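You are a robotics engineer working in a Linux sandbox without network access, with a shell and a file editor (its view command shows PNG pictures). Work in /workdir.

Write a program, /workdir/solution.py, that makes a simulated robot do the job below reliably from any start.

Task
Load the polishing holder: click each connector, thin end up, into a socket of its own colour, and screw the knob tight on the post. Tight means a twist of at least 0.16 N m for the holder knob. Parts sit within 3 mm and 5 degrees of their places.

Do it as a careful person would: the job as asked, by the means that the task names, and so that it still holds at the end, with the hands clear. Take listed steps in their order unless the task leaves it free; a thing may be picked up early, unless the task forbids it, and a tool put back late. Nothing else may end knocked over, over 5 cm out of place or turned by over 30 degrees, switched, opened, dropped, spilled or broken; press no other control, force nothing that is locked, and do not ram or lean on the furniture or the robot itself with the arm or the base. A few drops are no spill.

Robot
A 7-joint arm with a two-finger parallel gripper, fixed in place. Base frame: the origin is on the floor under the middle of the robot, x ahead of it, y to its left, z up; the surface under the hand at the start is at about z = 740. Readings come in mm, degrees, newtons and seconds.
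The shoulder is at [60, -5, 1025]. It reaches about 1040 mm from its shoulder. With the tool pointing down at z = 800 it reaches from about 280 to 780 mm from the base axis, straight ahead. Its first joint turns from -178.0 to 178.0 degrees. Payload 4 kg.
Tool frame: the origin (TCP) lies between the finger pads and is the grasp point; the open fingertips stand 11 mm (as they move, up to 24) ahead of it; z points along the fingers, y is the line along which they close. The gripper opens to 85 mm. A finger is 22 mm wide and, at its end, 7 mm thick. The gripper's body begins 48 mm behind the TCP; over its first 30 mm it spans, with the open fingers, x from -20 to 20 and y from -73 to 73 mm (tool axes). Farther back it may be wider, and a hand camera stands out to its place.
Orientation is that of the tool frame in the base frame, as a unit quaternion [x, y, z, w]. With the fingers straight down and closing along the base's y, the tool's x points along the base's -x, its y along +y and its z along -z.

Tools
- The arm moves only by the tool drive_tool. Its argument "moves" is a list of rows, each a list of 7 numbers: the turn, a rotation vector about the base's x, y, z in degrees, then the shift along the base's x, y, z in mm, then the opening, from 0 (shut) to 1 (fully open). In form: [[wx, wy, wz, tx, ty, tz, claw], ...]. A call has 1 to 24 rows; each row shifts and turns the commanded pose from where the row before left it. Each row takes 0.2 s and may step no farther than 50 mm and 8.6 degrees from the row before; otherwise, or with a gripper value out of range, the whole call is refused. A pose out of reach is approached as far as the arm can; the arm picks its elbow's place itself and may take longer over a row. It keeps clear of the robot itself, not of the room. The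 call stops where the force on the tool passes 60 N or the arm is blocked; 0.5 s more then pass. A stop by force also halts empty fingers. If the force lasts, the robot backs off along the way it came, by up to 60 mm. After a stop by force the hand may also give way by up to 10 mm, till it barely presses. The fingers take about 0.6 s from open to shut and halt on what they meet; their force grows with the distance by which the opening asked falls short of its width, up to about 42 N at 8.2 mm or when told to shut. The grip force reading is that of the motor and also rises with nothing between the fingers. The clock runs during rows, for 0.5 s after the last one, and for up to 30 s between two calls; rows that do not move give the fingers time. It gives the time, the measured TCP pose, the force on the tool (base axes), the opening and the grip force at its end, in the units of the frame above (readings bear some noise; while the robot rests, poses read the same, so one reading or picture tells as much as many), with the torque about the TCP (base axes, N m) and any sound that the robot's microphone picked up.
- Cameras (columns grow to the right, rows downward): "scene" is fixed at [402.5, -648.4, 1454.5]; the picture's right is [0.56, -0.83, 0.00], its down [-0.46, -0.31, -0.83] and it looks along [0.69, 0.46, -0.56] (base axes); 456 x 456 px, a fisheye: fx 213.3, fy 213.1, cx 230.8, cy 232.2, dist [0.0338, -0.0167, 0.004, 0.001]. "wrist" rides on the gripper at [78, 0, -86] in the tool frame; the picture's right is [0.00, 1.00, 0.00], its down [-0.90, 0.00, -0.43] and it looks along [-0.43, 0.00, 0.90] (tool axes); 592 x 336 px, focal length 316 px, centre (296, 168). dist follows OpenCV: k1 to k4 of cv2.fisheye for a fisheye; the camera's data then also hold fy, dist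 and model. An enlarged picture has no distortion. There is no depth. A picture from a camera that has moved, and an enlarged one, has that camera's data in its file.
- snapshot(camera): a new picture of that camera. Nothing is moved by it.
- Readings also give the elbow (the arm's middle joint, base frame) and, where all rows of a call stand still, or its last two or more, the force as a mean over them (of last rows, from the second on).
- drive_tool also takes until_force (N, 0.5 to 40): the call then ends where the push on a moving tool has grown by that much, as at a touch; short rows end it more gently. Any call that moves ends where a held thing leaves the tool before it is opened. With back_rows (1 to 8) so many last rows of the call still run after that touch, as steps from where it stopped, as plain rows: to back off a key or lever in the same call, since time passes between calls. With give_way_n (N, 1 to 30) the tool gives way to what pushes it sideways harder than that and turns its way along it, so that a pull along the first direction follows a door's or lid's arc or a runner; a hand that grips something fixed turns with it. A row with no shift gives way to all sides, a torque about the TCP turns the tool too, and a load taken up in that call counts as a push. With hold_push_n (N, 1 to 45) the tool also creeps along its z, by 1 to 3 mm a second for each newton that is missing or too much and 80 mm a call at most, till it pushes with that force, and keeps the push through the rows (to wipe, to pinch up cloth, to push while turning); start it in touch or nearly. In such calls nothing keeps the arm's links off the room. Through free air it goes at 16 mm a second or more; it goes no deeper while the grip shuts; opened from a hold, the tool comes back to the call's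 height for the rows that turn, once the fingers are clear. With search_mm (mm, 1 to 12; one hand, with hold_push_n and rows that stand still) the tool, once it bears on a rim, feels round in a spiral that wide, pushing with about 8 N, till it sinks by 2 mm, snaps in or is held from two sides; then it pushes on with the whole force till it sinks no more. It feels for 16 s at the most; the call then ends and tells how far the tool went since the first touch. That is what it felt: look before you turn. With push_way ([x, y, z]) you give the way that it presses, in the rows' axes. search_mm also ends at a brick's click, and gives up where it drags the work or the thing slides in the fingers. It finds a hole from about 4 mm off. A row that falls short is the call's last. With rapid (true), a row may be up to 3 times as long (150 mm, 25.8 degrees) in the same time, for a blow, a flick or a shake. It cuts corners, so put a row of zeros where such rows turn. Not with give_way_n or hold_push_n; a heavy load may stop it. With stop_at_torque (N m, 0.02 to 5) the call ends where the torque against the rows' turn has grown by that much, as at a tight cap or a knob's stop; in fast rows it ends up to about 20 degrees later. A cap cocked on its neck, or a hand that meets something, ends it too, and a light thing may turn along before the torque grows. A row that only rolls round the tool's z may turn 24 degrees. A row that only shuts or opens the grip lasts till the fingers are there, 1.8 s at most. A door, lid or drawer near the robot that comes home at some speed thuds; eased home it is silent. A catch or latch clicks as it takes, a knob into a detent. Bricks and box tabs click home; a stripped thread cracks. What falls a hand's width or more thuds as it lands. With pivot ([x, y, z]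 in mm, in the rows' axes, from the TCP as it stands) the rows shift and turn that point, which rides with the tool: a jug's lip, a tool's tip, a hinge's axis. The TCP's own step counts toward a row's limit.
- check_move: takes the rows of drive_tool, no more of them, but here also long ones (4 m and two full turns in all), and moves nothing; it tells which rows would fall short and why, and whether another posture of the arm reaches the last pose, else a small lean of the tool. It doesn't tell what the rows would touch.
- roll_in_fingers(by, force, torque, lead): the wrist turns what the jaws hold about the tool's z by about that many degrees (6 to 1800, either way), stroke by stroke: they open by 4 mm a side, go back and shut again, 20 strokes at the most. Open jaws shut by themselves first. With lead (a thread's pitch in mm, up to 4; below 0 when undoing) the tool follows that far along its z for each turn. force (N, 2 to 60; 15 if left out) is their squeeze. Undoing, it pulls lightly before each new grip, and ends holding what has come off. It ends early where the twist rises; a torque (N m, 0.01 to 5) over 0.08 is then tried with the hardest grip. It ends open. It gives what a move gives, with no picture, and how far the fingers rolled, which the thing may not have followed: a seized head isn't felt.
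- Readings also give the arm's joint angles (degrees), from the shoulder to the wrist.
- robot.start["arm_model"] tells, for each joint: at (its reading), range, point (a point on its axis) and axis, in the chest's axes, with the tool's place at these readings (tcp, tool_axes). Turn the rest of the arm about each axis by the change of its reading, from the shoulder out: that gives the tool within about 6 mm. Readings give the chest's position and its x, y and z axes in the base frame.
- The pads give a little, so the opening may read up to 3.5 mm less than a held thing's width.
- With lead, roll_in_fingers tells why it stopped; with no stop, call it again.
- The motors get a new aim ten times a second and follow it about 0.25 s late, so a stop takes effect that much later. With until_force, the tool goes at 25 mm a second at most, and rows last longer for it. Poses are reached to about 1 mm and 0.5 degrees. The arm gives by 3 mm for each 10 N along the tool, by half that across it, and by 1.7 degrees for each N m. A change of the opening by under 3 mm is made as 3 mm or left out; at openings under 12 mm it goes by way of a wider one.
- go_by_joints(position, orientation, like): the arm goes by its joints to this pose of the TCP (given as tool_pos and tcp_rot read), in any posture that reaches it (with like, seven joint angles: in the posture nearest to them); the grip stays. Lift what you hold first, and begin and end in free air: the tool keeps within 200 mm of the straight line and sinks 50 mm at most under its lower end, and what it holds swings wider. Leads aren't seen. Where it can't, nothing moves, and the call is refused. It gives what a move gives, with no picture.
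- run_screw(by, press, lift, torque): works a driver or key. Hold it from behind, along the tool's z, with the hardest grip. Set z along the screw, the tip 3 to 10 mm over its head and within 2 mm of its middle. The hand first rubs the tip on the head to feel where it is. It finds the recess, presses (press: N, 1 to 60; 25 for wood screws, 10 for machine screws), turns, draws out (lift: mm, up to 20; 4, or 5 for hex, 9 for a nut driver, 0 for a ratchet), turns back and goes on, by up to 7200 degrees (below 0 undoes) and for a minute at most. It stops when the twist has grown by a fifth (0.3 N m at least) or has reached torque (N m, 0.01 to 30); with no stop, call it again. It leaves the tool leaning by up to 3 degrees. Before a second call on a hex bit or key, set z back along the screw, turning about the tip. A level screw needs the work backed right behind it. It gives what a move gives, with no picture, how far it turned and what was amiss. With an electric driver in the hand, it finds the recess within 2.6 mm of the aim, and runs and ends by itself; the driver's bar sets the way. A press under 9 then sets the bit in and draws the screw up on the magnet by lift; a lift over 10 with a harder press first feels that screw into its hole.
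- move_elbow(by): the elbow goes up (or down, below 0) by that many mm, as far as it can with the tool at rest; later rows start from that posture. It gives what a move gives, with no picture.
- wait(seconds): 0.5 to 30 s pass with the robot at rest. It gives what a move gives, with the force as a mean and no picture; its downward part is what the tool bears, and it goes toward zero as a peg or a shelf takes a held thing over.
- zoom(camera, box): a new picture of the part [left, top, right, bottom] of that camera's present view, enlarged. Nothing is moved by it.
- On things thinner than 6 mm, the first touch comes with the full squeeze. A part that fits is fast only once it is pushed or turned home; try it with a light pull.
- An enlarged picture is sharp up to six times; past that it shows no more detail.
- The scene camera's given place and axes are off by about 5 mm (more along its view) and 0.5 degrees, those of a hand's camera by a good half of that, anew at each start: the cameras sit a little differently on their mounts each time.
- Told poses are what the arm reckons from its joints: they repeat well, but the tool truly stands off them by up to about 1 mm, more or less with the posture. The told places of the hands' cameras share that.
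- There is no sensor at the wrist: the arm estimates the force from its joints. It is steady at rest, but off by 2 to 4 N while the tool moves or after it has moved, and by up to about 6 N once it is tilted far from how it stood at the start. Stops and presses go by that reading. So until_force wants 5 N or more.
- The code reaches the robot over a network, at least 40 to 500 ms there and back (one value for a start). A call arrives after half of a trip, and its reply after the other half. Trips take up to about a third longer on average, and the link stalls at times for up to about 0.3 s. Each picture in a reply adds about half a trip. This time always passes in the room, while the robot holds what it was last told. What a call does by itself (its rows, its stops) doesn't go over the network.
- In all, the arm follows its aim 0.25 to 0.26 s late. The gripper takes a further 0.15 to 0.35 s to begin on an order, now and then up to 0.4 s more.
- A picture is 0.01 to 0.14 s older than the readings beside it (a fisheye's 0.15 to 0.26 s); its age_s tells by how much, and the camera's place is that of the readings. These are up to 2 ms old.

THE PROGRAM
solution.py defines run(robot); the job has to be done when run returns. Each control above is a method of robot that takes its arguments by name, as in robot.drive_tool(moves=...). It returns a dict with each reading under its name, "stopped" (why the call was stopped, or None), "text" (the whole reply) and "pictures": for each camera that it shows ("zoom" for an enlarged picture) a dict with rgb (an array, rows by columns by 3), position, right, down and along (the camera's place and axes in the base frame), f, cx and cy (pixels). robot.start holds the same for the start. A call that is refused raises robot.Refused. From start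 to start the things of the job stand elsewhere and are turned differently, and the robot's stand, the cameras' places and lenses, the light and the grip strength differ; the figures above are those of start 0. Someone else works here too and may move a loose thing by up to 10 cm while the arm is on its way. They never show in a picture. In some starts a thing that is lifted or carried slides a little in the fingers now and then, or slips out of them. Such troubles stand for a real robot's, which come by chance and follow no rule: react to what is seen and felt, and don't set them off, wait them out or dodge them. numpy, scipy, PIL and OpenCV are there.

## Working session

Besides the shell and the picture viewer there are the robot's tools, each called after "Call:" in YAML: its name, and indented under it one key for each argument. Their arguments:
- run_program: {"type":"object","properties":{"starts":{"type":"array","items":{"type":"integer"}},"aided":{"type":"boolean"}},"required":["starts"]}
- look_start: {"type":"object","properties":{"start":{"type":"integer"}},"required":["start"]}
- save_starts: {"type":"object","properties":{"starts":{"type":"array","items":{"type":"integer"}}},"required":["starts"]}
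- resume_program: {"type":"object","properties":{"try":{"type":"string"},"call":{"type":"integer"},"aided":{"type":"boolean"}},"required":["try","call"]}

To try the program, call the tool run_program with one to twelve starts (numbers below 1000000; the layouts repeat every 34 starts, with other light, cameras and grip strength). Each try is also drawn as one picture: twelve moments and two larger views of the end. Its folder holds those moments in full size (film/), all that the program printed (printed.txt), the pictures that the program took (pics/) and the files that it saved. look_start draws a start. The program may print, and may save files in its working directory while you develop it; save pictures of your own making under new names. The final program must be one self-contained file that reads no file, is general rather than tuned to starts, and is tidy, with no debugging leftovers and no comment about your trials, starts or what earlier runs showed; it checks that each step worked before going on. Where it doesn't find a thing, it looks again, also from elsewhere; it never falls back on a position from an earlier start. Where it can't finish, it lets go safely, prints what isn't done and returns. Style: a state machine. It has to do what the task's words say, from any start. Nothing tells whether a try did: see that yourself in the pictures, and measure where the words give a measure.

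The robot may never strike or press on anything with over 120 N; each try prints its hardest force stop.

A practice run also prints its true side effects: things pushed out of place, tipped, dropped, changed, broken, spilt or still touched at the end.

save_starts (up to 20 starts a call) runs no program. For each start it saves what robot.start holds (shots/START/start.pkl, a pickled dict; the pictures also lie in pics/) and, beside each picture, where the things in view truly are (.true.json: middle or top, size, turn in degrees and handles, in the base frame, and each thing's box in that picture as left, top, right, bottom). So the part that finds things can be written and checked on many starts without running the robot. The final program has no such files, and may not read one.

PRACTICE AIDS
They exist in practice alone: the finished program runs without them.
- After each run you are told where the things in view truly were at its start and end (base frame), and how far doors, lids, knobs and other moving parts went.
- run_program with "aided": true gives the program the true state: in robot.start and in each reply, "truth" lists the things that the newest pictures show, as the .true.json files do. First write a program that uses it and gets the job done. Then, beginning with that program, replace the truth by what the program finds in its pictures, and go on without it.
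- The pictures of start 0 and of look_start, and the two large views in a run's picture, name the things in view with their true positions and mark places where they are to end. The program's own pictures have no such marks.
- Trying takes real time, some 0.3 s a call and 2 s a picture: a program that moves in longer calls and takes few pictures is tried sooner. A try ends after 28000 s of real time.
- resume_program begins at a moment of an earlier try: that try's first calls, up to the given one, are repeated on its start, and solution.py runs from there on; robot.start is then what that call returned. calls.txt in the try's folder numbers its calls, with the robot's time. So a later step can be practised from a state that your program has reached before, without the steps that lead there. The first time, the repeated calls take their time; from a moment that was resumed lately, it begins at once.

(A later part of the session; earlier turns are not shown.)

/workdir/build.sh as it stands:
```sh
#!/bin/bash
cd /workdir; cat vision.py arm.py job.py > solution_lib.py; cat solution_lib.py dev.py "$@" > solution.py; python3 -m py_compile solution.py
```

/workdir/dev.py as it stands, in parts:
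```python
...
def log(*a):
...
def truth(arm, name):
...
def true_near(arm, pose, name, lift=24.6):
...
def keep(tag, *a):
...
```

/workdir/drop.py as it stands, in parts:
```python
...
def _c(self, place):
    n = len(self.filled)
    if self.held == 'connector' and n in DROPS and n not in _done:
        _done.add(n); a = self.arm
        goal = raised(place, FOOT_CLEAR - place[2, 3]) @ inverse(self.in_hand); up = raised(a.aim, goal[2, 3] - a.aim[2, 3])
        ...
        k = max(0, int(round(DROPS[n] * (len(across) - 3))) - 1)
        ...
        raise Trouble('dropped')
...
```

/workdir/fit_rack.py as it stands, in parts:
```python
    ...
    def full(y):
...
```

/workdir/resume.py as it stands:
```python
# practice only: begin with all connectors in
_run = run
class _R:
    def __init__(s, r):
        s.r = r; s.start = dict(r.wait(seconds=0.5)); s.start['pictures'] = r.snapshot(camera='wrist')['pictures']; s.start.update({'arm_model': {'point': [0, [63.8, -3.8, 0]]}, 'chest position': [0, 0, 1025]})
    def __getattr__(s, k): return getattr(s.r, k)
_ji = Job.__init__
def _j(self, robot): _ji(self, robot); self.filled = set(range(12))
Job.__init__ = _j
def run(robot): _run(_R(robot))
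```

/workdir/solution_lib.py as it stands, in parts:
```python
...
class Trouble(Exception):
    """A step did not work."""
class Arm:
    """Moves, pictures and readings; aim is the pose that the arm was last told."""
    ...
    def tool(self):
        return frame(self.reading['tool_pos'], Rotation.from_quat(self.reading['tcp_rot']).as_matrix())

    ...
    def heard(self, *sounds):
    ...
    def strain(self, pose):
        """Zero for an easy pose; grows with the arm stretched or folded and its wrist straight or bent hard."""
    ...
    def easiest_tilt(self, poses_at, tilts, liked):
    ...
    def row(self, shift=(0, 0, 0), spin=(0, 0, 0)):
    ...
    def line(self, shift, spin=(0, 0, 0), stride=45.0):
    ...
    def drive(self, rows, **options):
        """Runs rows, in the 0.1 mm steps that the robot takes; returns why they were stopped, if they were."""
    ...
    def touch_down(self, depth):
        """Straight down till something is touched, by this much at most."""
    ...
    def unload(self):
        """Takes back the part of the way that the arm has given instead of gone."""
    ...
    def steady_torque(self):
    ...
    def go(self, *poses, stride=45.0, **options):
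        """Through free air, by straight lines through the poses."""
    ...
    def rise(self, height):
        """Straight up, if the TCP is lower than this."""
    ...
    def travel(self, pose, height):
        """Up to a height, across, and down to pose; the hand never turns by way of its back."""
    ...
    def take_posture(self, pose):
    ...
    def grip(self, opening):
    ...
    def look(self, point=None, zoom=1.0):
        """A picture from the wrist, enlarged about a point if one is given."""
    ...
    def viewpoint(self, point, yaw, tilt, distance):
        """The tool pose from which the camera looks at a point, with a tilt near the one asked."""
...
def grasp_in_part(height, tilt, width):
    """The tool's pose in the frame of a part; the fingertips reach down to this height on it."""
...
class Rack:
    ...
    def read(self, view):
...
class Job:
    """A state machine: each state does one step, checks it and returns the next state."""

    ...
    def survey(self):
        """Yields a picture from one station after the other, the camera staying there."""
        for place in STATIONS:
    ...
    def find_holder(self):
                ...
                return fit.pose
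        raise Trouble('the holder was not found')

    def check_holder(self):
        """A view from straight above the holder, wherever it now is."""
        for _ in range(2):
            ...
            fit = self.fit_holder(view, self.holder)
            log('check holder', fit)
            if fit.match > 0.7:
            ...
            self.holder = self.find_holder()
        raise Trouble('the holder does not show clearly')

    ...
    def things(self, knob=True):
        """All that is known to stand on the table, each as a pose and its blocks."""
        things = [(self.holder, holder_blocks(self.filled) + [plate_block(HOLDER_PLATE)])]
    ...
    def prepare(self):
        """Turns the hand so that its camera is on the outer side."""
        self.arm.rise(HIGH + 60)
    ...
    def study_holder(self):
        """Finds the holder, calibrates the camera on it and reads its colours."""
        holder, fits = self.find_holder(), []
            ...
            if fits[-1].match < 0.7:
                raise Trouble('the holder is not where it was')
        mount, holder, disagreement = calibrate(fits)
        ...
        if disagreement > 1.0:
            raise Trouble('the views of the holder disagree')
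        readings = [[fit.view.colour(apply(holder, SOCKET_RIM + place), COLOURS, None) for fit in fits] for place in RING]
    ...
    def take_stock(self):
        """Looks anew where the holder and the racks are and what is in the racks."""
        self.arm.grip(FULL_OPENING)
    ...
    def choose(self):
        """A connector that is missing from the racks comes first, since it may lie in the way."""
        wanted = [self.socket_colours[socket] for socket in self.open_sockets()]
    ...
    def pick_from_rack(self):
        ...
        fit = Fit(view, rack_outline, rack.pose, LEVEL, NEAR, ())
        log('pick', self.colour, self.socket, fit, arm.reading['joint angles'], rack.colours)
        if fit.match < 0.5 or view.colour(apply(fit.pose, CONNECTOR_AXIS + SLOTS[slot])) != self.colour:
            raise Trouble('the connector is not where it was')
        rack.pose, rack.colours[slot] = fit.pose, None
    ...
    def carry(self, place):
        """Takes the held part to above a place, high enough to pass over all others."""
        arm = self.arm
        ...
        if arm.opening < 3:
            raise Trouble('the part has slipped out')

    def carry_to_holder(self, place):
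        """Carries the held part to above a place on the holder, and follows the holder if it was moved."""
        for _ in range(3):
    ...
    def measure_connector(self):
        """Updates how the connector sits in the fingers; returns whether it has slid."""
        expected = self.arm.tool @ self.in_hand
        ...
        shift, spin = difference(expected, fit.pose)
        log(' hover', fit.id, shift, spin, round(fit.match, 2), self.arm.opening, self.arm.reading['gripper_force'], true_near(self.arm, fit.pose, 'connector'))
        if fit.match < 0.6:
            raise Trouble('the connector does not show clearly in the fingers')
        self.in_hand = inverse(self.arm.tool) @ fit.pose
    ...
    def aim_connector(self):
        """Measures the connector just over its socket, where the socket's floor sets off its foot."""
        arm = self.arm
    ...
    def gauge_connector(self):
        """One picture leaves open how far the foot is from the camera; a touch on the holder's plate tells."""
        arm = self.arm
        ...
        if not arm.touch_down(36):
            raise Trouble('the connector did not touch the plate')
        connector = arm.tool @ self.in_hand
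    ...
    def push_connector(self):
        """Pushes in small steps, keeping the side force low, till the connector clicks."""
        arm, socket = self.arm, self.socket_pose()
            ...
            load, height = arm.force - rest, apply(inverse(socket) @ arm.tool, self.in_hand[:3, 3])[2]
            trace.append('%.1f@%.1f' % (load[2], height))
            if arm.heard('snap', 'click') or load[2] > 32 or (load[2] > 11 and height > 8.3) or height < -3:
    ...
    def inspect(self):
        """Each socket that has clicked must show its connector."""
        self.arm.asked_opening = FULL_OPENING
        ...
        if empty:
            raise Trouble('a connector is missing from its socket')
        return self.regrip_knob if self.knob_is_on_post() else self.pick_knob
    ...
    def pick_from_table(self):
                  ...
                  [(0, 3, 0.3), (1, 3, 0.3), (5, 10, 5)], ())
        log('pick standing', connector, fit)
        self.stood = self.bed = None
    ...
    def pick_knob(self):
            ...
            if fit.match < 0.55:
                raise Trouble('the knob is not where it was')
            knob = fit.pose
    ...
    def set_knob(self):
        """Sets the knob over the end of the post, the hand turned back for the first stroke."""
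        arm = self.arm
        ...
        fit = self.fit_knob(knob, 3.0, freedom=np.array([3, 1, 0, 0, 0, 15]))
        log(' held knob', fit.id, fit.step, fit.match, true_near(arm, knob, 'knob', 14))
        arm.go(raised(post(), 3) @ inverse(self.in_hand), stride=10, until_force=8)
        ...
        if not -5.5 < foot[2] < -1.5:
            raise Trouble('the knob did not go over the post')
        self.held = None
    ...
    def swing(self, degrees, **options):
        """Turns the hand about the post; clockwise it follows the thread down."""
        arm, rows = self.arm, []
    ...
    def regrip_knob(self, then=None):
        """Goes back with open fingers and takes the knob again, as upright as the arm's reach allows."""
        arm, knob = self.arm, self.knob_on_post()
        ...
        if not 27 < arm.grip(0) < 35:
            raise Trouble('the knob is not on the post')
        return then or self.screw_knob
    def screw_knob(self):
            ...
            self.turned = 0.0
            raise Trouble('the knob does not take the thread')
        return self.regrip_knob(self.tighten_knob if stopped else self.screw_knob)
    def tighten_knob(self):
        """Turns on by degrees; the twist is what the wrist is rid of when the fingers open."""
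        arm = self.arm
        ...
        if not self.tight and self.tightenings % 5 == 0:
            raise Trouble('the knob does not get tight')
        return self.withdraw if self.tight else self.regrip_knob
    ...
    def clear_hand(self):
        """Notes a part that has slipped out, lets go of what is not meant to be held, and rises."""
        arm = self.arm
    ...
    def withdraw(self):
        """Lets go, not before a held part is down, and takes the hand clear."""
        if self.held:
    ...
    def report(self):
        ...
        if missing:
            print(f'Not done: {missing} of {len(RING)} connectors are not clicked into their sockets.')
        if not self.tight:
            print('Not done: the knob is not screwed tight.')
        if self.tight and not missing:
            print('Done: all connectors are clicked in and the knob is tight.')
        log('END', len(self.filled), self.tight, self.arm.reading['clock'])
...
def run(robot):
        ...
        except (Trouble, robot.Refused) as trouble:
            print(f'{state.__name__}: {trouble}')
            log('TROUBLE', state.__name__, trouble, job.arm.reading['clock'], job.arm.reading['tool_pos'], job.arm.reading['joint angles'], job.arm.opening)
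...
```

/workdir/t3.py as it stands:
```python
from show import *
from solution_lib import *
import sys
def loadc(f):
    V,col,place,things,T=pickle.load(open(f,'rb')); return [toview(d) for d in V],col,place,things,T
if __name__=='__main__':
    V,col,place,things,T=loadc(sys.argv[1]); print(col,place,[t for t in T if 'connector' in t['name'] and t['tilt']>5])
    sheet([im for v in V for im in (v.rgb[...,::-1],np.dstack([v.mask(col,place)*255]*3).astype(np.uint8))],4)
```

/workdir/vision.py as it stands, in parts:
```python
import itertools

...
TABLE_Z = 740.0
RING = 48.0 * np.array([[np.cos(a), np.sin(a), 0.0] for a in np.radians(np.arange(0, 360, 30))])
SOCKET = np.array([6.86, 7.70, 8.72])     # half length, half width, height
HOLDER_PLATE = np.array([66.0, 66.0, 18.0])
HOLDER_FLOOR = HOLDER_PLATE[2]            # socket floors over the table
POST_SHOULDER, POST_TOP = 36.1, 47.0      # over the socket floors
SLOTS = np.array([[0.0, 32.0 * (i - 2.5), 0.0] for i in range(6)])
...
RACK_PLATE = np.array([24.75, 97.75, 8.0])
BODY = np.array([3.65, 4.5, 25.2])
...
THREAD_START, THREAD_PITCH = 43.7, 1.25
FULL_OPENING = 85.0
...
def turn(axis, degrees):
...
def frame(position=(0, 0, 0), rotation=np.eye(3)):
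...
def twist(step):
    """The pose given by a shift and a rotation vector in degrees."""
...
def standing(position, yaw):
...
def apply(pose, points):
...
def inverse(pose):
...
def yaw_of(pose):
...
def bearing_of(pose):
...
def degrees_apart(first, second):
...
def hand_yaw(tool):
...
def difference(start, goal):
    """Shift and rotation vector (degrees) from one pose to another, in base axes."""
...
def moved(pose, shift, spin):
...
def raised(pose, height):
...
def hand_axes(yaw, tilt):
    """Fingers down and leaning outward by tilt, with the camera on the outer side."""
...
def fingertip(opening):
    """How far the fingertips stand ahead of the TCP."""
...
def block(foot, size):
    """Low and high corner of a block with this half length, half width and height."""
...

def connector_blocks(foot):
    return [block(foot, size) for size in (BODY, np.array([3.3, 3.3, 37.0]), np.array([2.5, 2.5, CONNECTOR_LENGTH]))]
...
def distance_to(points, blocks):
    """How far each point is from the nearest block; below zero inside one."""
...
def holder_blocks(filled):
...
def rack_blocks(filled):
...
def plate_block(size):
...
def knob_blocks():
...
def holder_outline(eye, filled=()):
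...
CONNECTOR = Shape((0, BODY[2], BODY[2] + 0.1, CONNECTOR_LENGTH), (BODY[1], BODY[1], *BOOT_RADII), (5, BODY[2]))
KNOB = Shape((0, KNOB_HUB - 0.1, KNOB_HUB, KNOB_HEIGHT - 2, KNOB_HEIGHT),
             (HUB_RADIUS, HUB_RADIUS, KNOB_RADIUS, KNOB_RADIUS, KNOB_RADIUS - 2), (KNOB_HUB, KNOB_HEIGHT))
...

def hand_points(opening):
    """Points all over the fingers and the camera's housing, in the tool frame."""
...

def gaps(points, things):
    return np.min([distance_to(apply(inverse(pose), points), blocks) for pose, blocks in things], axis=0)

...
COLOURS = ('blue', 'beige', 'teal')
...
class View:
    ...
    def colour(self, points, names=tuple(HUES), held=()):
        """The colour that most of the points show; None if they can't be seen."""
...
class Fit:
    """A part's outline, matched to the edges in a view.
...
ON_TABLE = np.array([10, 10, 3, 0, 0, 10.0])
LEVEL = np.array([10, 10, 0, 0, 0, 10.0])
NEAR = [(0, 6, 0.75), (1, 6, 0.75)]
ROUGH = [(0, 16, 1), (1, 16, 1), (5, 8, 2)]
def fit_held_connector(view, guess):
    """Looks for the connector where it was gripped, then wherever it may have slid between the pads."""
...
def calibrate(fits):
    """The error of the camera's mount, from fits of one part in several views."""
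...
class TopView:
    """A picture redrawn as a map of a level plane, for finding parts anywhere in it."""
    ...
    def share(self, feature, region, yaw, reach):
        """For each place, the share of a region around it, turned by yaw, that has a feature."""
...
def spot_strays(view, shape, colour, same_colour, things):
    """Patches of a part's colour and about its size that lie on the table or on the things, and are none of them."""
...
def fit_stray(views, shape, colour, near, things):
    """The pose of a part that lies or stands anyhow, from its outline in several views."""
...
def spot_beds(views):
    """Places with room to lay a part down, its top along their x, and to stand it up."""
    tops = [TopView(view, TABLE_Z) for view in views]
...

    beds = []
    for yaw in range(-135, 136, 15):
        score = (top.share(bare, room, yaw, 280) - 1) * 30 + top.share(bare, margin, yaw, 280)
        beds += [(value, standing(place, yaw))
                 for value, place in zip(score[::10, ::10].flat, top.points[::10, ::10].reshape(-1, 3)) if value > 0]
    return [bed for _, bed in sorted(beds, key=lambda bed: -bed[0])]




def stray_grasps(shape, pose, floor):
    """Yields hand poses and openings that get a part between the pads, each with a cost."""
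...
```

```bash
cd /workdir && cat > job.py <<'E'
# ----------------------------------------------------------------------- job

STATIONS = [(620, 70), (620, 290), (620, -150), (470, 180), (470, -60), (750, 70)]
HIGH, CLEAR = 1060.0, 865.0               # TCP heights over the leaflet and over the parts
FOOT_CLEAR = 822.0                        # a carried part's foot passes over all parts
SOCKET_ORDER = [0, 1, 11, 2, 10, 3, 9, 4, 8, 5, 7, 6]     # far ones first: the hand leans over the near ones
CONNECTOR_AXIS = np.linspace((0, 0, 12), (0, 0, 47), 24)
SOCKET_RIM = np.array([[5.5 * x, 6.3 * y, SOCKET[2]] for x in (-1, -0.5, 0, 0.5, 1) for y in (-1, 1)])
GRIP_HEIGHT, HOVER = 13.2, 13.5
AIM_OFFSETS = [(0, 0), (0, 0), (1.2, 0), (-1.2, 0), (0, 1.2), (0, -1.2)]
STRAY_VIEWS = [(0, 25), (-70, 0), (-55, 50), (0, 54), (55, 50), (70, 0)]     # yaw and tilt of the hand
RAISING_TILTS = (-25, 65)
KNOB_GRIP_HEIGHT = 15.0
STROKE = 120.0
TURN_TO_SEAT = 360 * (THREAD_START - POST_SHOULDER) / THREAD_PITCH
TIGHTEN_TO, TIGHT = 0.45, 0.3             # N m, as read: well over the 0.16 asked for
MOST_TROUBLES, MOST_SEARCHES = 10, 16


class Rack:
    def __init__(self, pose, view):
        self.pose = pose
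        self.colours = [view.colour(apply(pose, CONNECTOR_AXIS + place)) for place in SLOTS]

    def slots(self, *colours):
        return [slot for slot, colour in enumerate(self.colours) if colour in colours]


class Job:
    """A state machine: each state does one step, checks it and returns the next state."""

    def __init__(self, robot):
        self.arm = Arm(robot)
        self.holder, self.knob, self.racks = None, None, []
        self.socket_colours, self.filled, self.given_up = [], set(), set()
        self.shape, self.colour, self.socket = CONNECTOR, None, None      # what is being worked on
        self.in_hand, self.well_held, self.misses = None, False, 0
        self.stray, self.last_seen, self.bed, self.stood = None, None, None, None
        self.searches, self.tried_grasps = 0, []
        self.turned, self.tightenings, self.tight = 0.0, 0, False
        self.troubles = 0

    # ---- finding things

    def station(self, place):
        return self.arm.viewpoint(np.array([*place, TABLE_Z]), 0, 24, 480)

    def survey(self):
        """Yields a picture from one station after the other, the camera staying there."""
        for place in STATIONS:
            self.arm.travel(self.station(place), HIGH)
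            yield self.arm.look()

    def search(self, spot):
        return (guess for view in self.survey() for guess in spot(view))

    def view_of(self, point, yaw, tilt, distance, zoom):
        self.arm.travel(self.arm.viewpoint(point, yaw, tilt, distance), CLEAR)
        return self.arm.look(point, zoom)

    def fit_holder(self, view, guess, search=NEAR):
        blocks = knob_blocks() if self.shape is KNOB else connector_blocks(np.zeros(3))
        held = [(self.held, blocks)] if self.holding else []
        return Fit(view, lambda eye: holder_outline(eye, self.filled), guess, ON_TABLE, search, held)

    def find_holder(self):
        for guess in self.search(spot_holders):
            view = self.arm.look(guess[:3, 3], 3.0)
            fit = max((self.fit_holder(view, guess @ standing((0, 0, 0), quarter), ROUGH)
                       for quarter in (0, 90 if yaw_of(guess) < 0 else -90)), key=lambda fit: fit.match)
            log('holder?', guess, fit)
            if fit.match > 0.65:
                return fit.pose
        raise Trouble('the holder was not found')

    def check_holder(self):
        """A view from straight above the holder, wherever it now is."""
        for _ in range(2):
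            view = self.view_of(self.holder[:3, 3], yaw_of(self.holder), 22, 260, 1.8)
            fit = self.fit_holder(view, self.holder)
            log('check holder', fit)
            if fit.match > 0.7:
                self.holder = fit.pose
                return view
            self.holder = self.find_holder()
        raise Trouble('the holder does not show clearly')

    @property
    def table(self):
        return self.holder[2, 3] - HOLDER_FLOOR

    def on_table(self, pose, height=0.0):
        return raised(pose, self.table + height - pose[2, 3])

    def find_racks(self):
        poses = []
        for guess in self.search(spot_racks):
            if any((abs(apply(inverse(pose), guess[:3, 3])[:2]) < (45, 150)).all() for pose in poses):
                continue
            guess = self.on_table(guess, RACK_PLATE[2])
            fit = Fit(self.arm.look(guess[:3, 3], 2.2), rack_outline, guess, LEVEL, ROUGH, ())
            log('rack?', guess, fit)
            if fit.match > 0.5:
                poses.append(fit.pose)
            if len(poses) == 2:
                break
        self.racks = []
        for pose in poses:
            view = self.view_of(pose[:3, 3], yaw_of(pose), 18, 240, 1.3)
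            fits = [Fit(view, rack_outline, pose @ frame(shift * (SLOTS[1] - SLOTS[0])), LEVEL, NEAR, ())
                    for shift in range(-2, 3)]
            fit = max(fits, key=lambda fit: fit.match)
            if fit.match > 0.5:
                self.racks.append(Rack(fit.pose, view))
            log('rack', fit, self.racks and self.racks[-1].colours, np.array([fit.match for fit in fits]))

    def fit_knob(self, guess, zoom, reach=6.0, freedom=LEVEL):
        view = self.arm.look(apply(guess, (0, 0, 20)), zoom)
        return Fit(view, knob_outline, guess, freedom, [(0, reach, 0.75), (1, reach, 0.75), (5, 15, 5)], ())

    def find_knob(self):
        for guess in self.search(spot_knobs):
            if gaps(guess[None, :3, 3] + (0, 0, 4), self.things()) < 5:
                continue
            fit = self.fit_knob(self.on_table(guess), 6.0, 12.0)
            log('knob?', guess, fit)
            if fit.match > 0.6:
                return fit.pose
        return None

    def things(self):
        """All that is known to stand on the table, each as a pose and its blocks."""
        things = [(self.holder, holder_blocks(self.filled) + [plate_block(HOLDER_PLATE)])]
        things += [(rack.pose, rack_blocks(rack.slots(*COLOURS)) + [plate_block(RACK_PLATE)]) for rack in self.racks]
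        return things + ([] if self.knob is None else [(self.knob, knob_blocks())])

    def things_of_colour(self):
        if self.shape is KNOB:
            return [(rack.pose, [plate_block(RACK_PLATE)]) for rack in self.racks]
        sockets = [socket for socket, colour in enumerate(self.socket_colours) if colour == self.colour]
        places = [self.holder @ frame(RING[socket]) for socket in sockets if socket in self.filled]
        places += [rack.pose @ frame(SLOTS[slot]) for rack in self.racks for slot in rack.slots(self.colour)]
        return ([(self.holder, [block(RING[socket], SOCKET) for socket in sockets])]
                + [(place, connector_blocks(np.zeros(3))) for place in places])

    def room(self, grasp, opening):
        """The least gap between the known things and the hand on its way down to grasp."""
        points = np.vstack([apply(raised(grasp, height), hand_points(opening)) for height in (1, 13, 25)])
        points = points[points[:, 2] < FOOT_CLEAR]
        return gaps(points, self.things()).min() if len(points) else np.inf

    # ---- holding and carrying

    @property
    def holding(self):
        return self.in_hand is not None

    @property
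    def held(self):
        """Where the part in the fingers is."""
        return self.arm.tool @ self.in_hand

    def take(self, part, least, most, well_held=False):
        """Shuts the fingers on the part at this pose; they must stop between two widths."""
        if not least < self.arm.grip(0) < most:
            raise Trouble('the fingers did not get the part')
        self.in_hand, self.well_held = inverse(self.arm.tool) @ part, well_held

    def release(self, opening):
        self.last_seen, self.in_hand = self.held[:3, 3], None
        self.arm.grip(opening)

    def carry(self, place):
        """Takes the held part to above a place, high enough to pass over all others."""
        arm = self.arm
        arm.travel(raised(place, FOOT_CLEAR - place[2, 3]) @ inverse(self.in_hand),
                   FOOT_CLEAR + arm.aim[2, 3] - apply(arm.aim, self.in_hand[:3, 3])[2])
        if arm.opening < 3:
            raise Trouble('the part has slipped out')

    def carry_to_holder(self, place):
        """Carries the held part to above a place on the holder, and follows the holder if it was moved."""
        for _ in range(3):
            self.carry(place())
            fit = self.fit_holder(self.arm.look(self.holder[:3, 3], 1.3), self.holder)
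            log(' holder', fit)
            if fit.match > 0.65:
                self.holder = fit.pose
                return
            self.holder = self.find_holder()
        raise Trouble('the holder does not show clearly')

    # ---- getting ready

    def prepare(self):
        """Turns the hand so that its camera is on the outer side."""
        self.arm.rise(HIGH + 60)
        self.arm.take_posture(self.station(STATIONS[0]))
        self.arm.cast = TopView(self.arm.look(), TABLE_Z).cast
        log('cast', self.arm.cast)
        return self.study_holder

    def study_holder(self):
        """Finds the holder, calibrates the camera on it and reads its colours."""
        holder, fits = self.find_holder(), []
        for yaw, tilt in ((0, 32), (-50, 15), (50, 15), (0, 10)):
            fits.append(self.fit_holder(self.view_of(holder[:3, 3], yaw, tilt, 230, 1.8), holder, NEAR + [(2, 4, 2)]))
            if fits[-1].match < 0.7:
                raise Trouble('the holder is not where it was')
        mount, holder, disagreement = calibrate(fits)
        log('mount', mount, holder, disagreement, np.array([fit.match for fit in fits]))
        if disagreement > 1.0:
            raise Trouble('the views of the holder disagree')
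        readings = [[fit.view.colour(apply(holder, SOCKET_RIM + place), COLOURS, None) for fit in fits] for place in RING]
        self.socket_colours = [max(COLOURS, key=reading.count) for reading in readings]
        log(self.socket_colours)
        self.holder, self.arm.mount_error = holder, twist(mount)
        self.find_racks()
        self.knob = self.find_knob()
        return self.choose

    def take_stock(self):
        """Looks anew where the holder and the racks are and what is in the racks."""
        self.arm.grip(FULL_OPENING)
        self.check_holder()
        self.find_racks()
        return self.choose

    def open_sockets(self, *colours):
        return [socket for socket in SOCKET_ORDER
                if socket not in self.filled | self.given_up and self.socket_colours[socket] in colours]

    def choose(self):
        """A connector that is missing from the racks comes first, since it may lie in the way."""
        sockets = self.open_sockets(*COLOURS)
        if not sockets:
            return self.inspect
        missing = [colour for colour in COLOURS
                   if len(self.open_sockets(colour)) > sum(len(rack.slots(colour)) for rack in self.racks)]
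        self.shape, self.colour = CONNECTOR, missing[0] if missing else self.socket_colours[sockets[0]]
        self.socket = self.open_sockets(self.colour)[0]
        return self.find_stray if missing else self.pick_from_rack

    # ---- connectors

    def socket_pose(self):
        return self.holder @ frame(RING[self.socket])

    def hover_over(self, connector):
        """Takes the open fingers to above a standing connector; returns their grasp in its frame."""
        def grasp(tilt):
            return grasp_in_part(GRIP_HEIGHT, tilt, CONNECTOR.width)

        tilt = self.arm.easiest_tilt(
            lambda tilt: [raised(end, 40) @ grasp(tilt) for end in (connector, self.socket_pose())], range(4, 30, 2), 10)
        self.arm.asked_opening = 20
        self.arm.travel(raised(connector, 45) @ grasp(tilt), CLEAR)
        return grasp(tilt)

    def take_connector(self, connector, grasp):
        self.arm.go(connector @ grasp, stride=10, until_force=12)
        self.take(connector, 8.2, 11, well_held=True)
        self.misses = 0
        return self.carry_connector

    def pick_from_rack(self):
        rack, slot = next((rack, slot) for rack in self.racks for slot in rack.slots(self.colour))
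        grasp = self.hover_over(rack.pose @ frame(SLOTS[slot]))
        view = self.arm.look(apply(rack.pose, SLOTS[slot]), 1.5)
        fit = Fit(view, rack_outline, rack.pose, LEVEL, NEAR, ())
        log('pick', self.colour, self.socket, fit, self.arm.reading['joint angles'], rack.colours)
        if fit.match < 0.5 or view.colour(apply(fit.pose, CONNECTOR_AXIS + SLOTS[slot])) != self.colour:
            raise Trouble('the connector is not where it was')
        rack.pose, rack.colours[slot] = fit.pose, None
        return self.take_connector(rack.pose @ frame(SLOTS[slot]), grasp)

    def carry_connector(self):
        self.carry_to_holder(self.socket_pose)
        return self.aim_connector

    def measure_connector(self):
        """Updates how the connector sits in the fingers; returns whether it has slid."""
        fit = fit_held_connector(self.arm.look(apply(self.held, (0, 0, 25)), 3.3), self.held)
        shift, spin = difference(self.held, fit.pose)
        log(' hover', fit.id, shift, spin, round(fit.match, 2), self.arm.opening, self.arm.reading['gripper_force'], true_near(self.arm, fit.pose, 'connector'))
        if fit.match < 0.6:
            raise Trouble('the connector does not show clearly in the fingers')
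        self.in_hand = inverse(self.arm.tool) @ fit.pose
        return np.linalg.norm(shift) > 2.0 or np.linalg.norm(spin) > 3.0

    def aim_connector(self):
        """Measures the connector just over its socket, where the socket's floor sets off its foot."""
        arm = self.arm
        eye = apply(inverse(self.in_hand) @ arm.mount, (0, 0, 0))
        hover = self.socket_pose() @ frame((eye[0] / eye[2] * (HOVER + 1.5 - SOCKET[2]) - BODY[0], 0, HOVER))
        arm.go(raised(hover, FOOT_CLEAR - hover[2, 3]) @ inverse(self.in_hand))
        arm.go(hover @ inverse(self.in_hand), stride=10, until_force=8)
        return self.gauge_connector if self.measure_connector() else self.push_connector

    def gauge_connector(self):
        """One picture leaves open how far the foot is from the camera; a touch on the holder's plate tells."""
        def corner():
            return self.holder @ frame((-50, np.copysign(50, RING[self.socket][1]), 0))

        arm = self.arm
        self.misses += 1
        if self.misses >= len(AIM_OFFSETS):
            return self.lay_stray
        self.carry_to_holder(corner)
        self.measure_connector()
        arm.go(raised(corner(), 25) @ inverse(self.in_hand), stride=10, until_force=8)
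        if not arm.touch_down(36):
            raise Trouble('the connector did not touch the plate')
        sight = self.held[:3, 3] - apply(arm.tool @ arm.mount, (0, 0, 0))
        log(' gauge', corner()[2, 3] - self.held[2, 3])
        self.in_hand = inverse(arm.tool) @ frame(sight * (corner()[2, 3] - self.held[2, 3]) / sight[2]) @ self.held
        arm.go(raised(arm.aim, 12))
        self.measure_connector()
        hand = inverse(self.in_hand)
        lowest = apply(hand, [(x, 0, fingertip(arm.opening)) for x in (-11, 11)])[:, 2].min()
        log(' gauged', lowest, np.degrees(np.arcsin(hand[0, 2])))
        if not (10 < lowest < 21 and -3 < np.degrees(np.arcsin(hand[0, 2])) < 33):
            return self.lay_stray
        self.carry(self.socket_pose())
        return self.aim_connector

    def push_connector(self):
        """Pushes in small steps, keeping the side force low, till the connector clicks."""
        arm, socket = self.arm, self.socket_pose()
        arm.go(socket @ frame((*AIM_OFFSETS[self.misses], HOVER - 2)) @ inverse(self.in_hand), stride=5)
        rest = arm.force
        inward = -turn('z', bearing_of(socket))[:, 0]
        arm.touch_down(14)
        trace = []
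        for _ in range(14):
            load, height = arm.force - rest, self.held[2, 3] - socket[2, 3]
            trace.append('%.1f@%.1f' % (load[2], height))
            on_rim = load[2] > 11 and height > SOCKET[2] - 0.4
            if arm.heard('snap', 'click') or on_rim or load[2] > 32 or height < -3:
                break
            arm.drive([arm.row(0.7 * inward + (*np.clip(0.25 * load[:2], -1, 1), -3)), arm.row(), arm.row()])
        clicked = arm.heard('snap', 'click')
        log(' push', clicked, *trace, load)
        arm.unload()
        if not clicked:
            return self.gauge_connector
        self.filled.add(self.socket)
        self.searches, self.tried_grasps = 0, []
        self.release(13)
        arm.go(raised(arm.aim, 42), stride=14)
        return self.choose

    def inspect(self):
        """Each socket that has clicked must show its connector."""
        self.arm.asked_opening = FULL_OPENING
        views = [self.check_holder(), self.view_of(self.holder[:3, 3], yaw_of(self.holder), 8, 260, 1.8)]
        empty = {socket for socket in self.filled if all(
            view.colour(apply(self.holder, CONNECTOR_AXIS + RING[socket])) != self.socket_colours[socket]
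            for view in views)}
        log('inspect', empty)
        if empty and self.shape is CONNECTOR:
            self.filled -= empty
            raise Trouble('a connector is missing from its socket')
        self.shape, self.colour = KNOB, 'black'
        if self.turned > 0 and self.fit_knob(self.knob_on_post(), 4.0, freedom=ON_TABLE).match > 0.6:
            return self.regrip_knob
        return self.find_stray if self.knob is None else self.pick_knob

    # ---- a part that was dropped, or has to be taken anew

    def stray_places(self):
        """Yields places where the missing part may be: near where it was last, then on the holder, then anywhere."""
        holder = self.holder[:3, 3]
        near = holder if self.last_seen is None else self.last_seen

        def spot(view):
            places = spot_strays(view, self.shape, self.colour, self.things_of_colour(), self.things())
            log('strays?', *places)
            return sorted(places, key=lambda place: np.linalg.norm(place - near))

        yield from spot(self.view_of(np.array([*near[:2], TABLE_Z]), 0, 22, 300, 1.0))
        yield from spot(self.view_of(holder, 0, 22, 300, 1.8))
        yield from self.search(spot)
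        yield holder

    def locate_stray(self):
        tried = []
        for place in self.stray_places():
            if all(np.linalg.norm(place - old) > 15 for old in tried):
                tried.append(place)
                bearing = bearing_of(frame(place)) + (0, 15, -15)[self.searches % 3]
                views = [self.view_of(place, bearing + yaw, tilt, 260, 2.2) for yaw, tilt in STRAY_VIEWS
                         if self.arm.strain(self.arm.viewpoint(place, bearing + yaw, tilt, 260)) < 30]
                keep('carve', views, self.colour, place, self.things(), self.arm.robot.truth)
                pose = fit_stray(views, self.shape, self.colour, place, self.things()) if len(views) >= 3 else None
                log('carved', len(views), pose is not None and (pose[:3, 3], pose[:3, 2], true_near(self.arm, frame(apply(pose, (0, 0, self.shape.length / 2))), 'knob' if self.shape is KNOB else 'connector', 0)))
                if pose is not None:
                    return pose
        return None

    def find_stray(self):
        """Finds the part, and tells from how it lies what brings it nearer to standing on the table."""
        if self.searches > MOST_SEARCHES:
            if self.shape is KNOB:
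                return self.withdraw
            self.given_up.add(self.socket)
            self.searches = 0
            return self.choose
        self.arm.grip(FULL_OPENING)
        self.stray = self.locate_stray()
        self.searches += 1
        if self.stray is None:
            self.searches += MOST_SEARCHES // 3
            raise Trouble(f'a {self.colour} part was not found')
        way, foot = self.stray[:3, 2], self.stray[:3, 3]
        self.last_seen = foot
        if way[2] > 0.97 and foot[2] < self.table + 3:
            if self.shape is KNOB:
                self.knob, self.bed = self.on_table(frame(foot)), None
                return self.pick_knob
            if self.stood is not None and np.linalg.norm(foot - self.stood[:3, 3]) < 15:
                return self.pick_from_table
        if self.bed is not None and np.linalg.norm((foot - self.bed[:3, 3])[:2]) < 30:
            if way @ self.bed[:3, 0] > 0.94 or way[2] < -0.97:
                return self.raise_stray
        return self.fetch_stray

    def find_bed(self):
        """A free place on the table where the hand can lean far over."""
        def cost(rated):
            crowding, bed = rated
            poses = [bed @ grasp_in_part(5, tilt, CONNECTOR.width) for tilt in (0, *RAISING_TILTS)]
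            aside = degrees_apart(yaw_of(bed), bearing_of(bed))
            return crowding + 0.05 * (sum(map(self.arm.strain, poses)) + max(0, abs(aside - 80) - 30))

        beds = spot_beds(list(self.survey()))
        if not beds:
            raise Trouble('there is no room to put a part down')
        log('bed', len(beds), min(beds, key=cost)[1], cost(min(beds, key=cost)))
        return self.on_table(min(beds, key=cost)[1])

    def stray_grasp(self):
        """The pose and opening that take the stray part firmly, with room around the fingers."""
        best = np.inf, None, None
        for cost, grasp, opening in sorted(stray_grasps(self.shape, self.stray, self.table), key=lambda g: g[0])[:1500]:
            cost += 0.2 * self.arm.strain(raised(grasp, 40))
            cost += 8 * sum(np.linalg.norm(old[:3, 3] - grasp[:3, 3]) < 5 for old in self.tried_grasps)
            if cost < best[0]:
                cost += 6 * max(0, 1.7 - self.room(grasp, opening))
                best = min(best, (cost, grasp, opening), key=lambda g: g[0])
        if best[1] is None:
            raise Trouble('there is no way to take the part')
        log('grasp', best[0], best[1], best[1][:3, 2], best[2], self.room(*best[1:]))
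        return best[1:]

    def fetch_stray(self):
        arm = self.arm
        if self.bed is None:
            self.bed = self.find_bed()
        grasp, arm.asked_opening = self.stray_grasp()
        self.tried_grasps.append(grasp)
        arm.travel(raised(grasp, 70), CLEAR)
        if arm.touch_down(70):
            arm.go(raised(arm.aim, 1))
        log(' down', arm.tool[2, 3] - grasp[2, 3])
        self.take(self.stray, 3, self.shape.width + 5)
        self.tried_grasps.pop()
        arm.go(raised(arm.aim, 70), stride=10, until_force=10)
        return self.lay_stray

    def set_down(self, axes, place):
        """Lowers the held part, with the hand in these axes, till its foot is over place and the table is touched."""
        arm = self.arm
        part = apply(self.in_hand, self.shape.surface) @ axes.T
        fingers = hand_points(arm.opening) @ axes.T
        foot = axes @ self.in_hand[:3, 3]
        pose = frame(place - (*foot[:2], min(part[:, 2].min(), fingers[:, 2].min())), axes)
        arm.travel(raised(pose, 18), pose[2, 3] + FOOT_CLEAR - TABLE_Z)
        if arm.opening < 3:
            raise Trouble('the part has slipped out')
        if not arm.touch_down(28):
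            raise Trouble('the part did not touch the table')
        log(' set down', arm.tool[2, 3] - pose[2, 3], arm.opening, arm.reading['joint angles'], arm.reading['elbow'])
        arm.unload()

    def lay_stray(self):
        """Puts the held part on the bed: lying along it, or a knob on its end if it is nearly so."""
        self.well_held = False
        if self.bed is None:
            self.bed = self.find_bed()
        on_end = self.shape is KNOB and abs(self.held[2, 2]) > 0.7
        goal = np.array([0, 0, np.sign(self.held[2, 2])]) if on_end else self.bed[:3, 0]
        yaws = [yaw for yaw in yaw_of(self.bed) + np.array([0, 90, -90, 180])
                if degrees_apart(yaw, bearing_of(self.bed)) < 140]
        axes = max((hand_axes(yaw, tilt) for yaw in yaws for tilt in range(-25, 26, 5)),
                   key=lambda axes: goal @ axes @ self.in_hand[:3, 2])
        self.set_down(axes, self.bed[:3, 3])
        self.release(self.shape.width + 11)
        self.arm.rise(CLEAR)
        return self.find_stray

    def raise_stray(self):
        """Gives the part a quarter turn: from its head onto its side, or from its side onto its foot."""
        arm, way = self.arm, self.stray[:3, 2]
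        yaw = yaw_of(self.bed) if way[2] < -0.7 else np.degrees(np.arctan2(way[1], way[0]))
        middle = apply(self.stray, (0, 0, np.mean(self.shape.handle)))
        place = self.on_table(standing(middle, yaw))
        grasp = place @ grasp_in_part(max(0, middle[2] - self.table - 11), RAISING_TILTS[0], self.shape.width)
        arm.asked_opening = self.shape.width + 13
        arm.travel(raised(grasp, 12), CLEAR)
        if arm.touch_down(14):
            arm.go(raised(arm.aim, 1))
        self.take(self.stray, self.shape.width - 3, self.shape.width + 4)
        broad_side = arm.opening > BODY[0] + BODY[1]
        log(' raising', arm.opening, arm.tool[2, 3] - grasp[2, 3])
        arm.go(raised(arm.aim, 70))
        self.set_down(hand_axes(yaw, RAISING_TILTS[1]), self.bed[:3, 3])
        quarter = 0 if broad_side else -90 * np.sign(np.sin(np.radians(yaw - bearing_of(self.bed))))
        self.stood = standing(self.bed[:3, 3], yaw + quarter)
        self.release(self.shape.width + 21)
        arm.go(raised(arm.aim, 70), frame(self.bed[:3, 3] + (0, 0, 130), hand_axes(yaw, 10)))
        return self.find_stray

    def pick_from_table(self):
        connector = self.on_table(standing(apply(self.stray, (0, 0, 20)), yaw_of(self.stood)))
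        grasp = self.hover_over(connector)
        fit = Fit(self.arm.look(apply(connector, (0, 0, 25)), 4.0), connector_outline, connector, LEVEL,
                  [(0, 3, 0.3), (1, 3, 0.3), (5, 10, 5)], ())
        log('pick standing', connector, fit)
        if fit.match < 0.5:
            raise Trouble('the connector is not where it was')
        self.stood = self.bed = None
        return self.take_connector(fit.pose, grasp)

    # ---- the knob

    def knob_on_post(self):
        height = max(POST_SHOULDER, THREAD_START - THREAD_PITCH * self.turned / 360)
        return standing(apply(self.holder, (0, 0, height)), bearing_of(self.holder))

    def pick_knob(self):
        def grasp(knob, yaw, tilt):
            return standing(knob[:3, 3], yaw) @ grasp_in_part(KNOB_GRIP_HEIGHT, tilt, KNOB.width)

        arm, knob, post = self.arm, self.knob, self.knob_on_post()
        self.knob, self.last_seen, self.turned = None, knob[:3, 3], 0.0
        yaw = max(bearing_of(knob) + np.array([0, 30, -30, 60, -60, 90]),
                  key=lambda yaw: min(5, self.room(grasp(knob, yaw, 12), 50)))
        tilt = arm.easiest_tilt(lambda tilt: [raised(grasp(knob, yaw, tilt), 40), raised(grasp(post, yaw_of(post), tilt), 40)],
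                                range(10, 32, 2), 12)
        arm.asked_opening = 50
        arm.travel(raised(grasp(knob, yaw, tilt), 55), CLEAR)
        for _ in range(2):
            fit = self.fit_knob(knob, 3.0)
            log('knob', tilt, fit)
            if fit.match < 0.5:
                raise Trouble('the knob is not where it was')
            knob = fit.pose
            arm.go(grasp(knob, yaw, tilt), stride=10, until_force=12)
        self.take(standing(knob[:3, 3], yaw), 27, 35)
        return self.set_knob

    def set_knob(self):
        """Sets the knob over the end of the post, the hand turned back for the first stroke."""
        def post():
            return standing(apply(self.holder, (0, 0, POST_TOP)), bearing_of(self.holder) + STROKE / 2)

        arm = self.arm
        self.carry_to_holder(post)
        fit = self.fit_knob(self.held, 3.0, freedom=np.array([3, 1, 0, 0, 0, 15]))
        slid = np.linalg.norm(fit.pose[:3, 3] - self.held[:3, 3])
        log(' held knob', fit.id, slid, fit.match, true_near(arm, self.held, 'knob', 14))
        if slid > 2.5 or fit.match < 0.45:
            raise Trouble('the knob has slid in the fingers')
        arm.go(raised(post(), 3) @ inverse(self.in_hand), stride=10, until_force=8)
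        arm.touch_down(14)
        log(' set', apply(inverse(post()), self.held[:3, 3]))
        if not -5.5 < self.held[2, 3] - post()[2, 3] < -1.5:
            raise Trouble('the knob did not go over the post')
        self.last_seen, self.in_hand = self.held[:3, 3], None
        return self.screw_knob

    def swing(self, degrees, **options):
        """Turns the hand about the post; clockwise it follows the thread down."""
        arm, rows = self.arm, []
        count = int(np.ceil(max(abs(degrees) / 8, 1)))
        spin, radius = (0, 0, degrees / count), arm.aim[:3, 3] - self.holder[:3, 3]
        for _ in range(count):
            turned = turn('z', spin[2]) @ radius
            rows.append(arm.row(turned - radius + (0, 0, THREAD_PITCH * min(0, spin[2]) / 360), spin))
            radius = turned
        return arm.drive(rows + [arm.row()] * 2, **options)

    def regrip_knob(self, then=None):
        """Goes back with open fingers and takes the knob again, as upright as the arm's reach allows."""
        def grasp(yaw, tilt):
            return knob @ standing((0, 0, 0), yaw) @ grasp_in_part(KNOB_GRIP_HEIGHT, tilt, KNOB.width)

        arm, knob = self.arm, self.knob_on_post()
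        tilt = arm.easiest_tilt(lambda tilt: [grasp(side * STROKE / 2, tilt) for side in (-1, 0, 1)], range(0, 32, 2), 0)
        arm.grip(42)
        if arm.aim[2, 3] > CLEAR:
            arm.travel(raised(grasp(STROKE / 2, tilt), 25), CLEAR)
        else:
            self.swing(yaw_of(knob) + STROKE / 2 - hand_yaw(arm.aim))
        arm.go(grasp(STROKE / 2, tilt), stride=10)
        if not 27 < arm.grip(0) < 35:
            raise Trouble('the knob is not on the post')
        return then or self.screw_knob

    def screw_knob(self):
        start = hand_yaw(self.arm.tool)
        stopped = self.swing(-STROKE, stop_at_torque=0.35)
        self.turned += start - hand_yaw(self.arm.tool)
        if stopped: log(' stroke', round(self.turned), stopped)
        if self.turned > TURN_TO_SEAT + 900:
            self.turned = 0.0
            raise Trouble('the knob does not take the thread')
        return self.regrip_knob(self.tighten_knob if stopped else self.screw_knob)

    def tighten_knob(self):
        """Turns on by degrees; the twist is what the wrist is rid of when the fingers open."""
        arm = self.arm
        rest = arm.steady_torque()
        trace = []
        for _ in range(25):
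            self.swing(-1.0)
            self.turned += 1.0
            trace.append(arm.torque - rest)
            if arm.torque - rest > TIGHTEN_TO:
                break
        loaded = arm.steady_torque()
        arm.grip(42)
        twisted = loaded - arm.steady_torque()
        log(' tighten', len(trace), np.array(trace[-6:]), round(twisted, 2), round(self.turned))
        self.tight = twisted > TIGHT and self.turned > TURN_TO_SEAT - 360
        self.tightenings += 1
        if not self.tight and self.tightenings % 5 == 0:
            raise Trouble('the knob does not get tight')
        return self.withdraw if self.tight else self.regrip_knob

    # ---- troubles and the end

    def clear_hand(self):
        """Notes a part that has slipped out, lets go of what is not meant to be held, and rises."""
        arm = self.arm
        if self.holding and arm.opening < 3:
            self.release(13)
        if not self.holding and arm.asked_opening == 0:
            arm.grip(max(13, arm.opening + 5))
        arm.rise(CLEAR + 20)
        if degrees_apart(arm.reading['joint angles'][0], bearing_of(arm.tool)) > 80:
            arm.rise(HIGH)
            arm.take_posture(self.station(STATIONS[0]))

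    def recover(self):
        self.clear_hand()
        if self.holder is None:
            return self.prepare
        if not self.holding:
            return self.take_stock
        return self.gauge_connector if self.well_held else self.lay_stray

    def put_down(self):
        self.clear_hand()
        if self.holding:
            self.lay_stray()
        return self.withdraw

    def withdraw(self):
        """Lets go, not before a held part is down, and takes the hand clear."""
        if self.holding:
            self.arm.touch_down(self.arm.aim[2, 3] - TABLE_Z)
            self.release(self.shape.width + 5)
        self.clear_hand()
        self.arm.rise(CLEAR + 80)
        return self.report

    def report(self):
        missing = len(RING) - len(self.filled)
        if missing:
            print(f'Not done: {missing} of {len(RING)} connectors are not clicked into their sockets.')
        if not self.tight:
            print('Not done: the knob is not screwed tight.')
        if self.tight and not missing:
            print('Done: all connectors are clicked in and the knob is tight.')
        log('END', len(self.filled), self.tight, self.arm.reading['clock'])

    def after_trouble(self, state):
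        self.troubles += 1
        ending = {self.put_down: self.withdraw, self.withdraw: self.report}
        return ending.get(state, self.recover if self.troubles <= MOST_TROUBLES else self.put_down)


def run(robot):
    job = Job(robot)
    state = job.prepare
    while state:
        try:
            state = state()
        except (Trouble, robot.Refused) as trouble:
            print(f'{state.__name__}: {trouble}')
            log('TROUBLE', state.__name__, trouble, job.arm.reading['clock'], job.arm.reading['tool_pos'], job.arm.reading['joint angles'], job.arm.opening)
            state = job.after_trouble(state)
E
python3 - <<'E'
s=open('vision.py').read()
a=s.index("    beds = []\n"); b=s.index("def stray_grasps")
s=s[:a]+'''    beds = []
    for yaw in range(-135, 136, 15):
        crowding = 30 * (1 - top.share(bare, room, yaw, 280)) + 1 - top.share(bare, margin, yaw, 280)
        beds += [(value, standing(place, yaw))
                 for value, place in zip(crowding[::10, ::10].flat, top.points[::10, ::10].reshape(-1, 3)) if value < 1.5]
    return beds


'''+s[b:]
s=s.replace('"""Places with room to lay a part down, its top along their x, and to stand it up."""','"""Places with room to lay a part down, its top along their x, and to stand it up; each with how crowded it is."""')
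s=s.replace("def hand_points(opening):","@functools.lru_cache\ndef hand_points(opening):").replace("import itertools","import functools\nimport itertools")
s=s.replace("def gaps(points, things):\n    return np.min([distance_to(apply(inverse(pose), points), blocks) for pose, blocks in things], axis=0)",
"""def gaps(points, things, most=20.0):
    \"\"\"How far each point is from the nearest thing, as far as that is less than most.\"\"\"
    distances = np.full(len(points), most)
    for pose, blocks in things:
        local, blocks = apply(inverse(pose), points), np.array(blocks)
        near = ((blocks[:, 0] < local.max(0, initial=-np.inf) + most) & (blocks[:, 1] > local.min(0, initial=np.inf) - most)).all(1)
        if near.any():
            distances = np.minimum(distances, distance_to(local, blocks[near]))
    return distances""")
open('vision.py','w').write(s)
s=open('job.py').read()
s=s.replace("""        points = points[points[:, 2] < FOOT_CLEAR]
        return gaps(points, self.things()).min() if len(points) else np.inf""","""        return gaps(points[points[:, 2] < FOOT_CLEAR - 10], self.things(), 5.0).min(initial=5.0)""")
s=s.replace("key=lambda yaw: min(5, self.room(grasp(knob, yaw, 12), 50)))","key=lambda yaw: self.room(grasp(knob, yaw, 12), 50))")
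open('job.py','w').write(s)
E
cat > dropknob.py <<'E'
# practice only: lets go of the knob on the way
KDROPS = [0.8, 0.9, 0.5, 0.72]
_carry2 = Job.carry
def _c2(self, place):
    if self.shape is KNOB and KDROPS:
        f = KDROPS.pop(0); a = self.arm
        goal = raised(place, FOOT_CLEAR - place[2, 3]) @ inverse(self.in_hand); up = raised(a.aim, goal[2, 3] - a.aim[2, 3])
        rows = a.line(*difference(a.aim, up)) + [a.row()]; across = a.line(*difference(up, goal)) + [a.row()] * 3
        k = max(0, int(round(f * (len(across) - 3))) - 2)
        rows += across[:k] + [r[:6] + [0.6] for r in across[k:]]
        a.drive(rows + [a.row()[:6] + [0.6]] * 2); a.asked_opening = 60; a.go(raised(a.aim, 40)); a.grip(0); log('DROPPED', truth(a, 'knob'))
        raise Trouble('dropped')
    _carry2(self, place)
Job.carry = _c2
E
sed -i "s/if self.held == 'connector' and/if self.shape is CONNECTOR and self.well_held and/" drop.py
cat > t7.py <<'E'
from t3 import *
import solution_lib as S,time
np.set_printoptions(precision=2,suppress=True,linewidth=200)
S.log=lambda *a: print(*[x[:3,3] if isinstance(x,np.ndarray) and x.shape==(4,4) else x for x in a]) if a[0]=='grasp' else None
class A(Arm):
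    def __init__(s): s.shoulder=np.array([60,-5,1025.])
for f in sys.argv[1:]:
    V,col,place,things,T=loadc(f); sh=KNOB if col in('knob','black') else CONNECTOR
    r=fit_stray(V,sh,'black' if sh is KNOB else col,place,things); t=time.time()
    j=Job.__new__(Job); j.arm=A(); j.holder=things[0][0]; j.things=lambda: things; j.tried_grasps=[]; j.shape=sh; j.stray=r
    print(f,r[:3,3],r[:3,2],len(list(stray_grasps(sh,r,740))))
    g,o=j.stray_grasp(); print('   tip',apply(inverse(r)@g,(0,0,fingertip(o))),time.time()-t)
E
./build.sh resume.py dropknob.py; python3 t7.py runs/020*/carve1.pkl runs/017_start1/carve{1,5}.pkl runs/017_start10/carve{1,4,5,8}.pkl runs/018_start17/carve1.pkl
```

```text
runs/020_start20/carve1.pkl [579.75  75.06 794.12] [ 0.01 -0.    1.  ] 4402
grasp 2.5172099172263116 [579.75  75.06 814.81] [ 0.  0. -1.] 40 5.0
   tip [ 0.01 -0.   -1.5 ] 0.6485345363616943
runs/017_start1/carve1.pkl [689.14 142.72 772.88] [-0.91 -0.31 -0.29] 1117
grasp 18.443983064984252 [660.58 137.39 786.07] [ 0.06 -0.16 -0.98] 18 0.4894624076516294
   tip [-1.67 -0.81 30.55] 1.9895660877227783
runs/017_start1/carve5.pkl [624.39 141.6  761.6 ] [-0.06  1.    0.02] 2084
grasp 13.396366635938097 [621.72 189.51 783.23] [ 0.  0. -1.] 18 1.971158063888197
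   tip [ 0.03  3.5  47.92] 3.988520383834839
runs/017_start10/carve1.pkl [592.74 -73.63 739.81] [0.01 0.01 1.  ] 6562
grasp 2.5102067904699585 [592.71 -73.67 765.14] [ 0.  0. -1.] 18 3.3932828480147066
   tip [-0.05 -0.05  1.27] 1.1063528060913086
runs/017_start10/carve4.pkl [561.01  21.73 760.59] [-0.02 -1.    0.05] 2096
grasp 28.722073202262806 [560.01 -20.21 783.24] [ 0.  0. -1.] 13 -1.3777317950911225
   tip [ 1.5  -3.16 41.84] 6.335931777954102
runs/017_start10/carve5.pkl [545.67  18.74 762.31] [ 0.69 -0.73 -0.01] 2096
grasp 20.643101848934286 [550.76  19.43 784.03] [-0.13 -0.12 -0.98] 18 -0.12781027873644035
   tip [ 1.34 -1.4   3.02] 6.770176649093628
runs/017_start10/carve8.pkl [527.11  25.27 775.31] [-0.11  0.94 -0.31] 2270
grasp 5.719251054748059 [527.11  25.27 792.37] [ 0.  0. -1.] 18 2.115195933164186
   tip [-0.83  6.6   2.18] 0.567967414855957
runs/018_start17/carve1.pkl [699.79 220.68 745.9 ] [ 0.    1.   -0.04] 1852
grasp 28.794559825756785 [699.81 232.67 764.8 ] [ 0.  0. -1.] 18 -2.5500133431465883
   tip [-2.33  4.08 12.18] 3.7785637378692627
```

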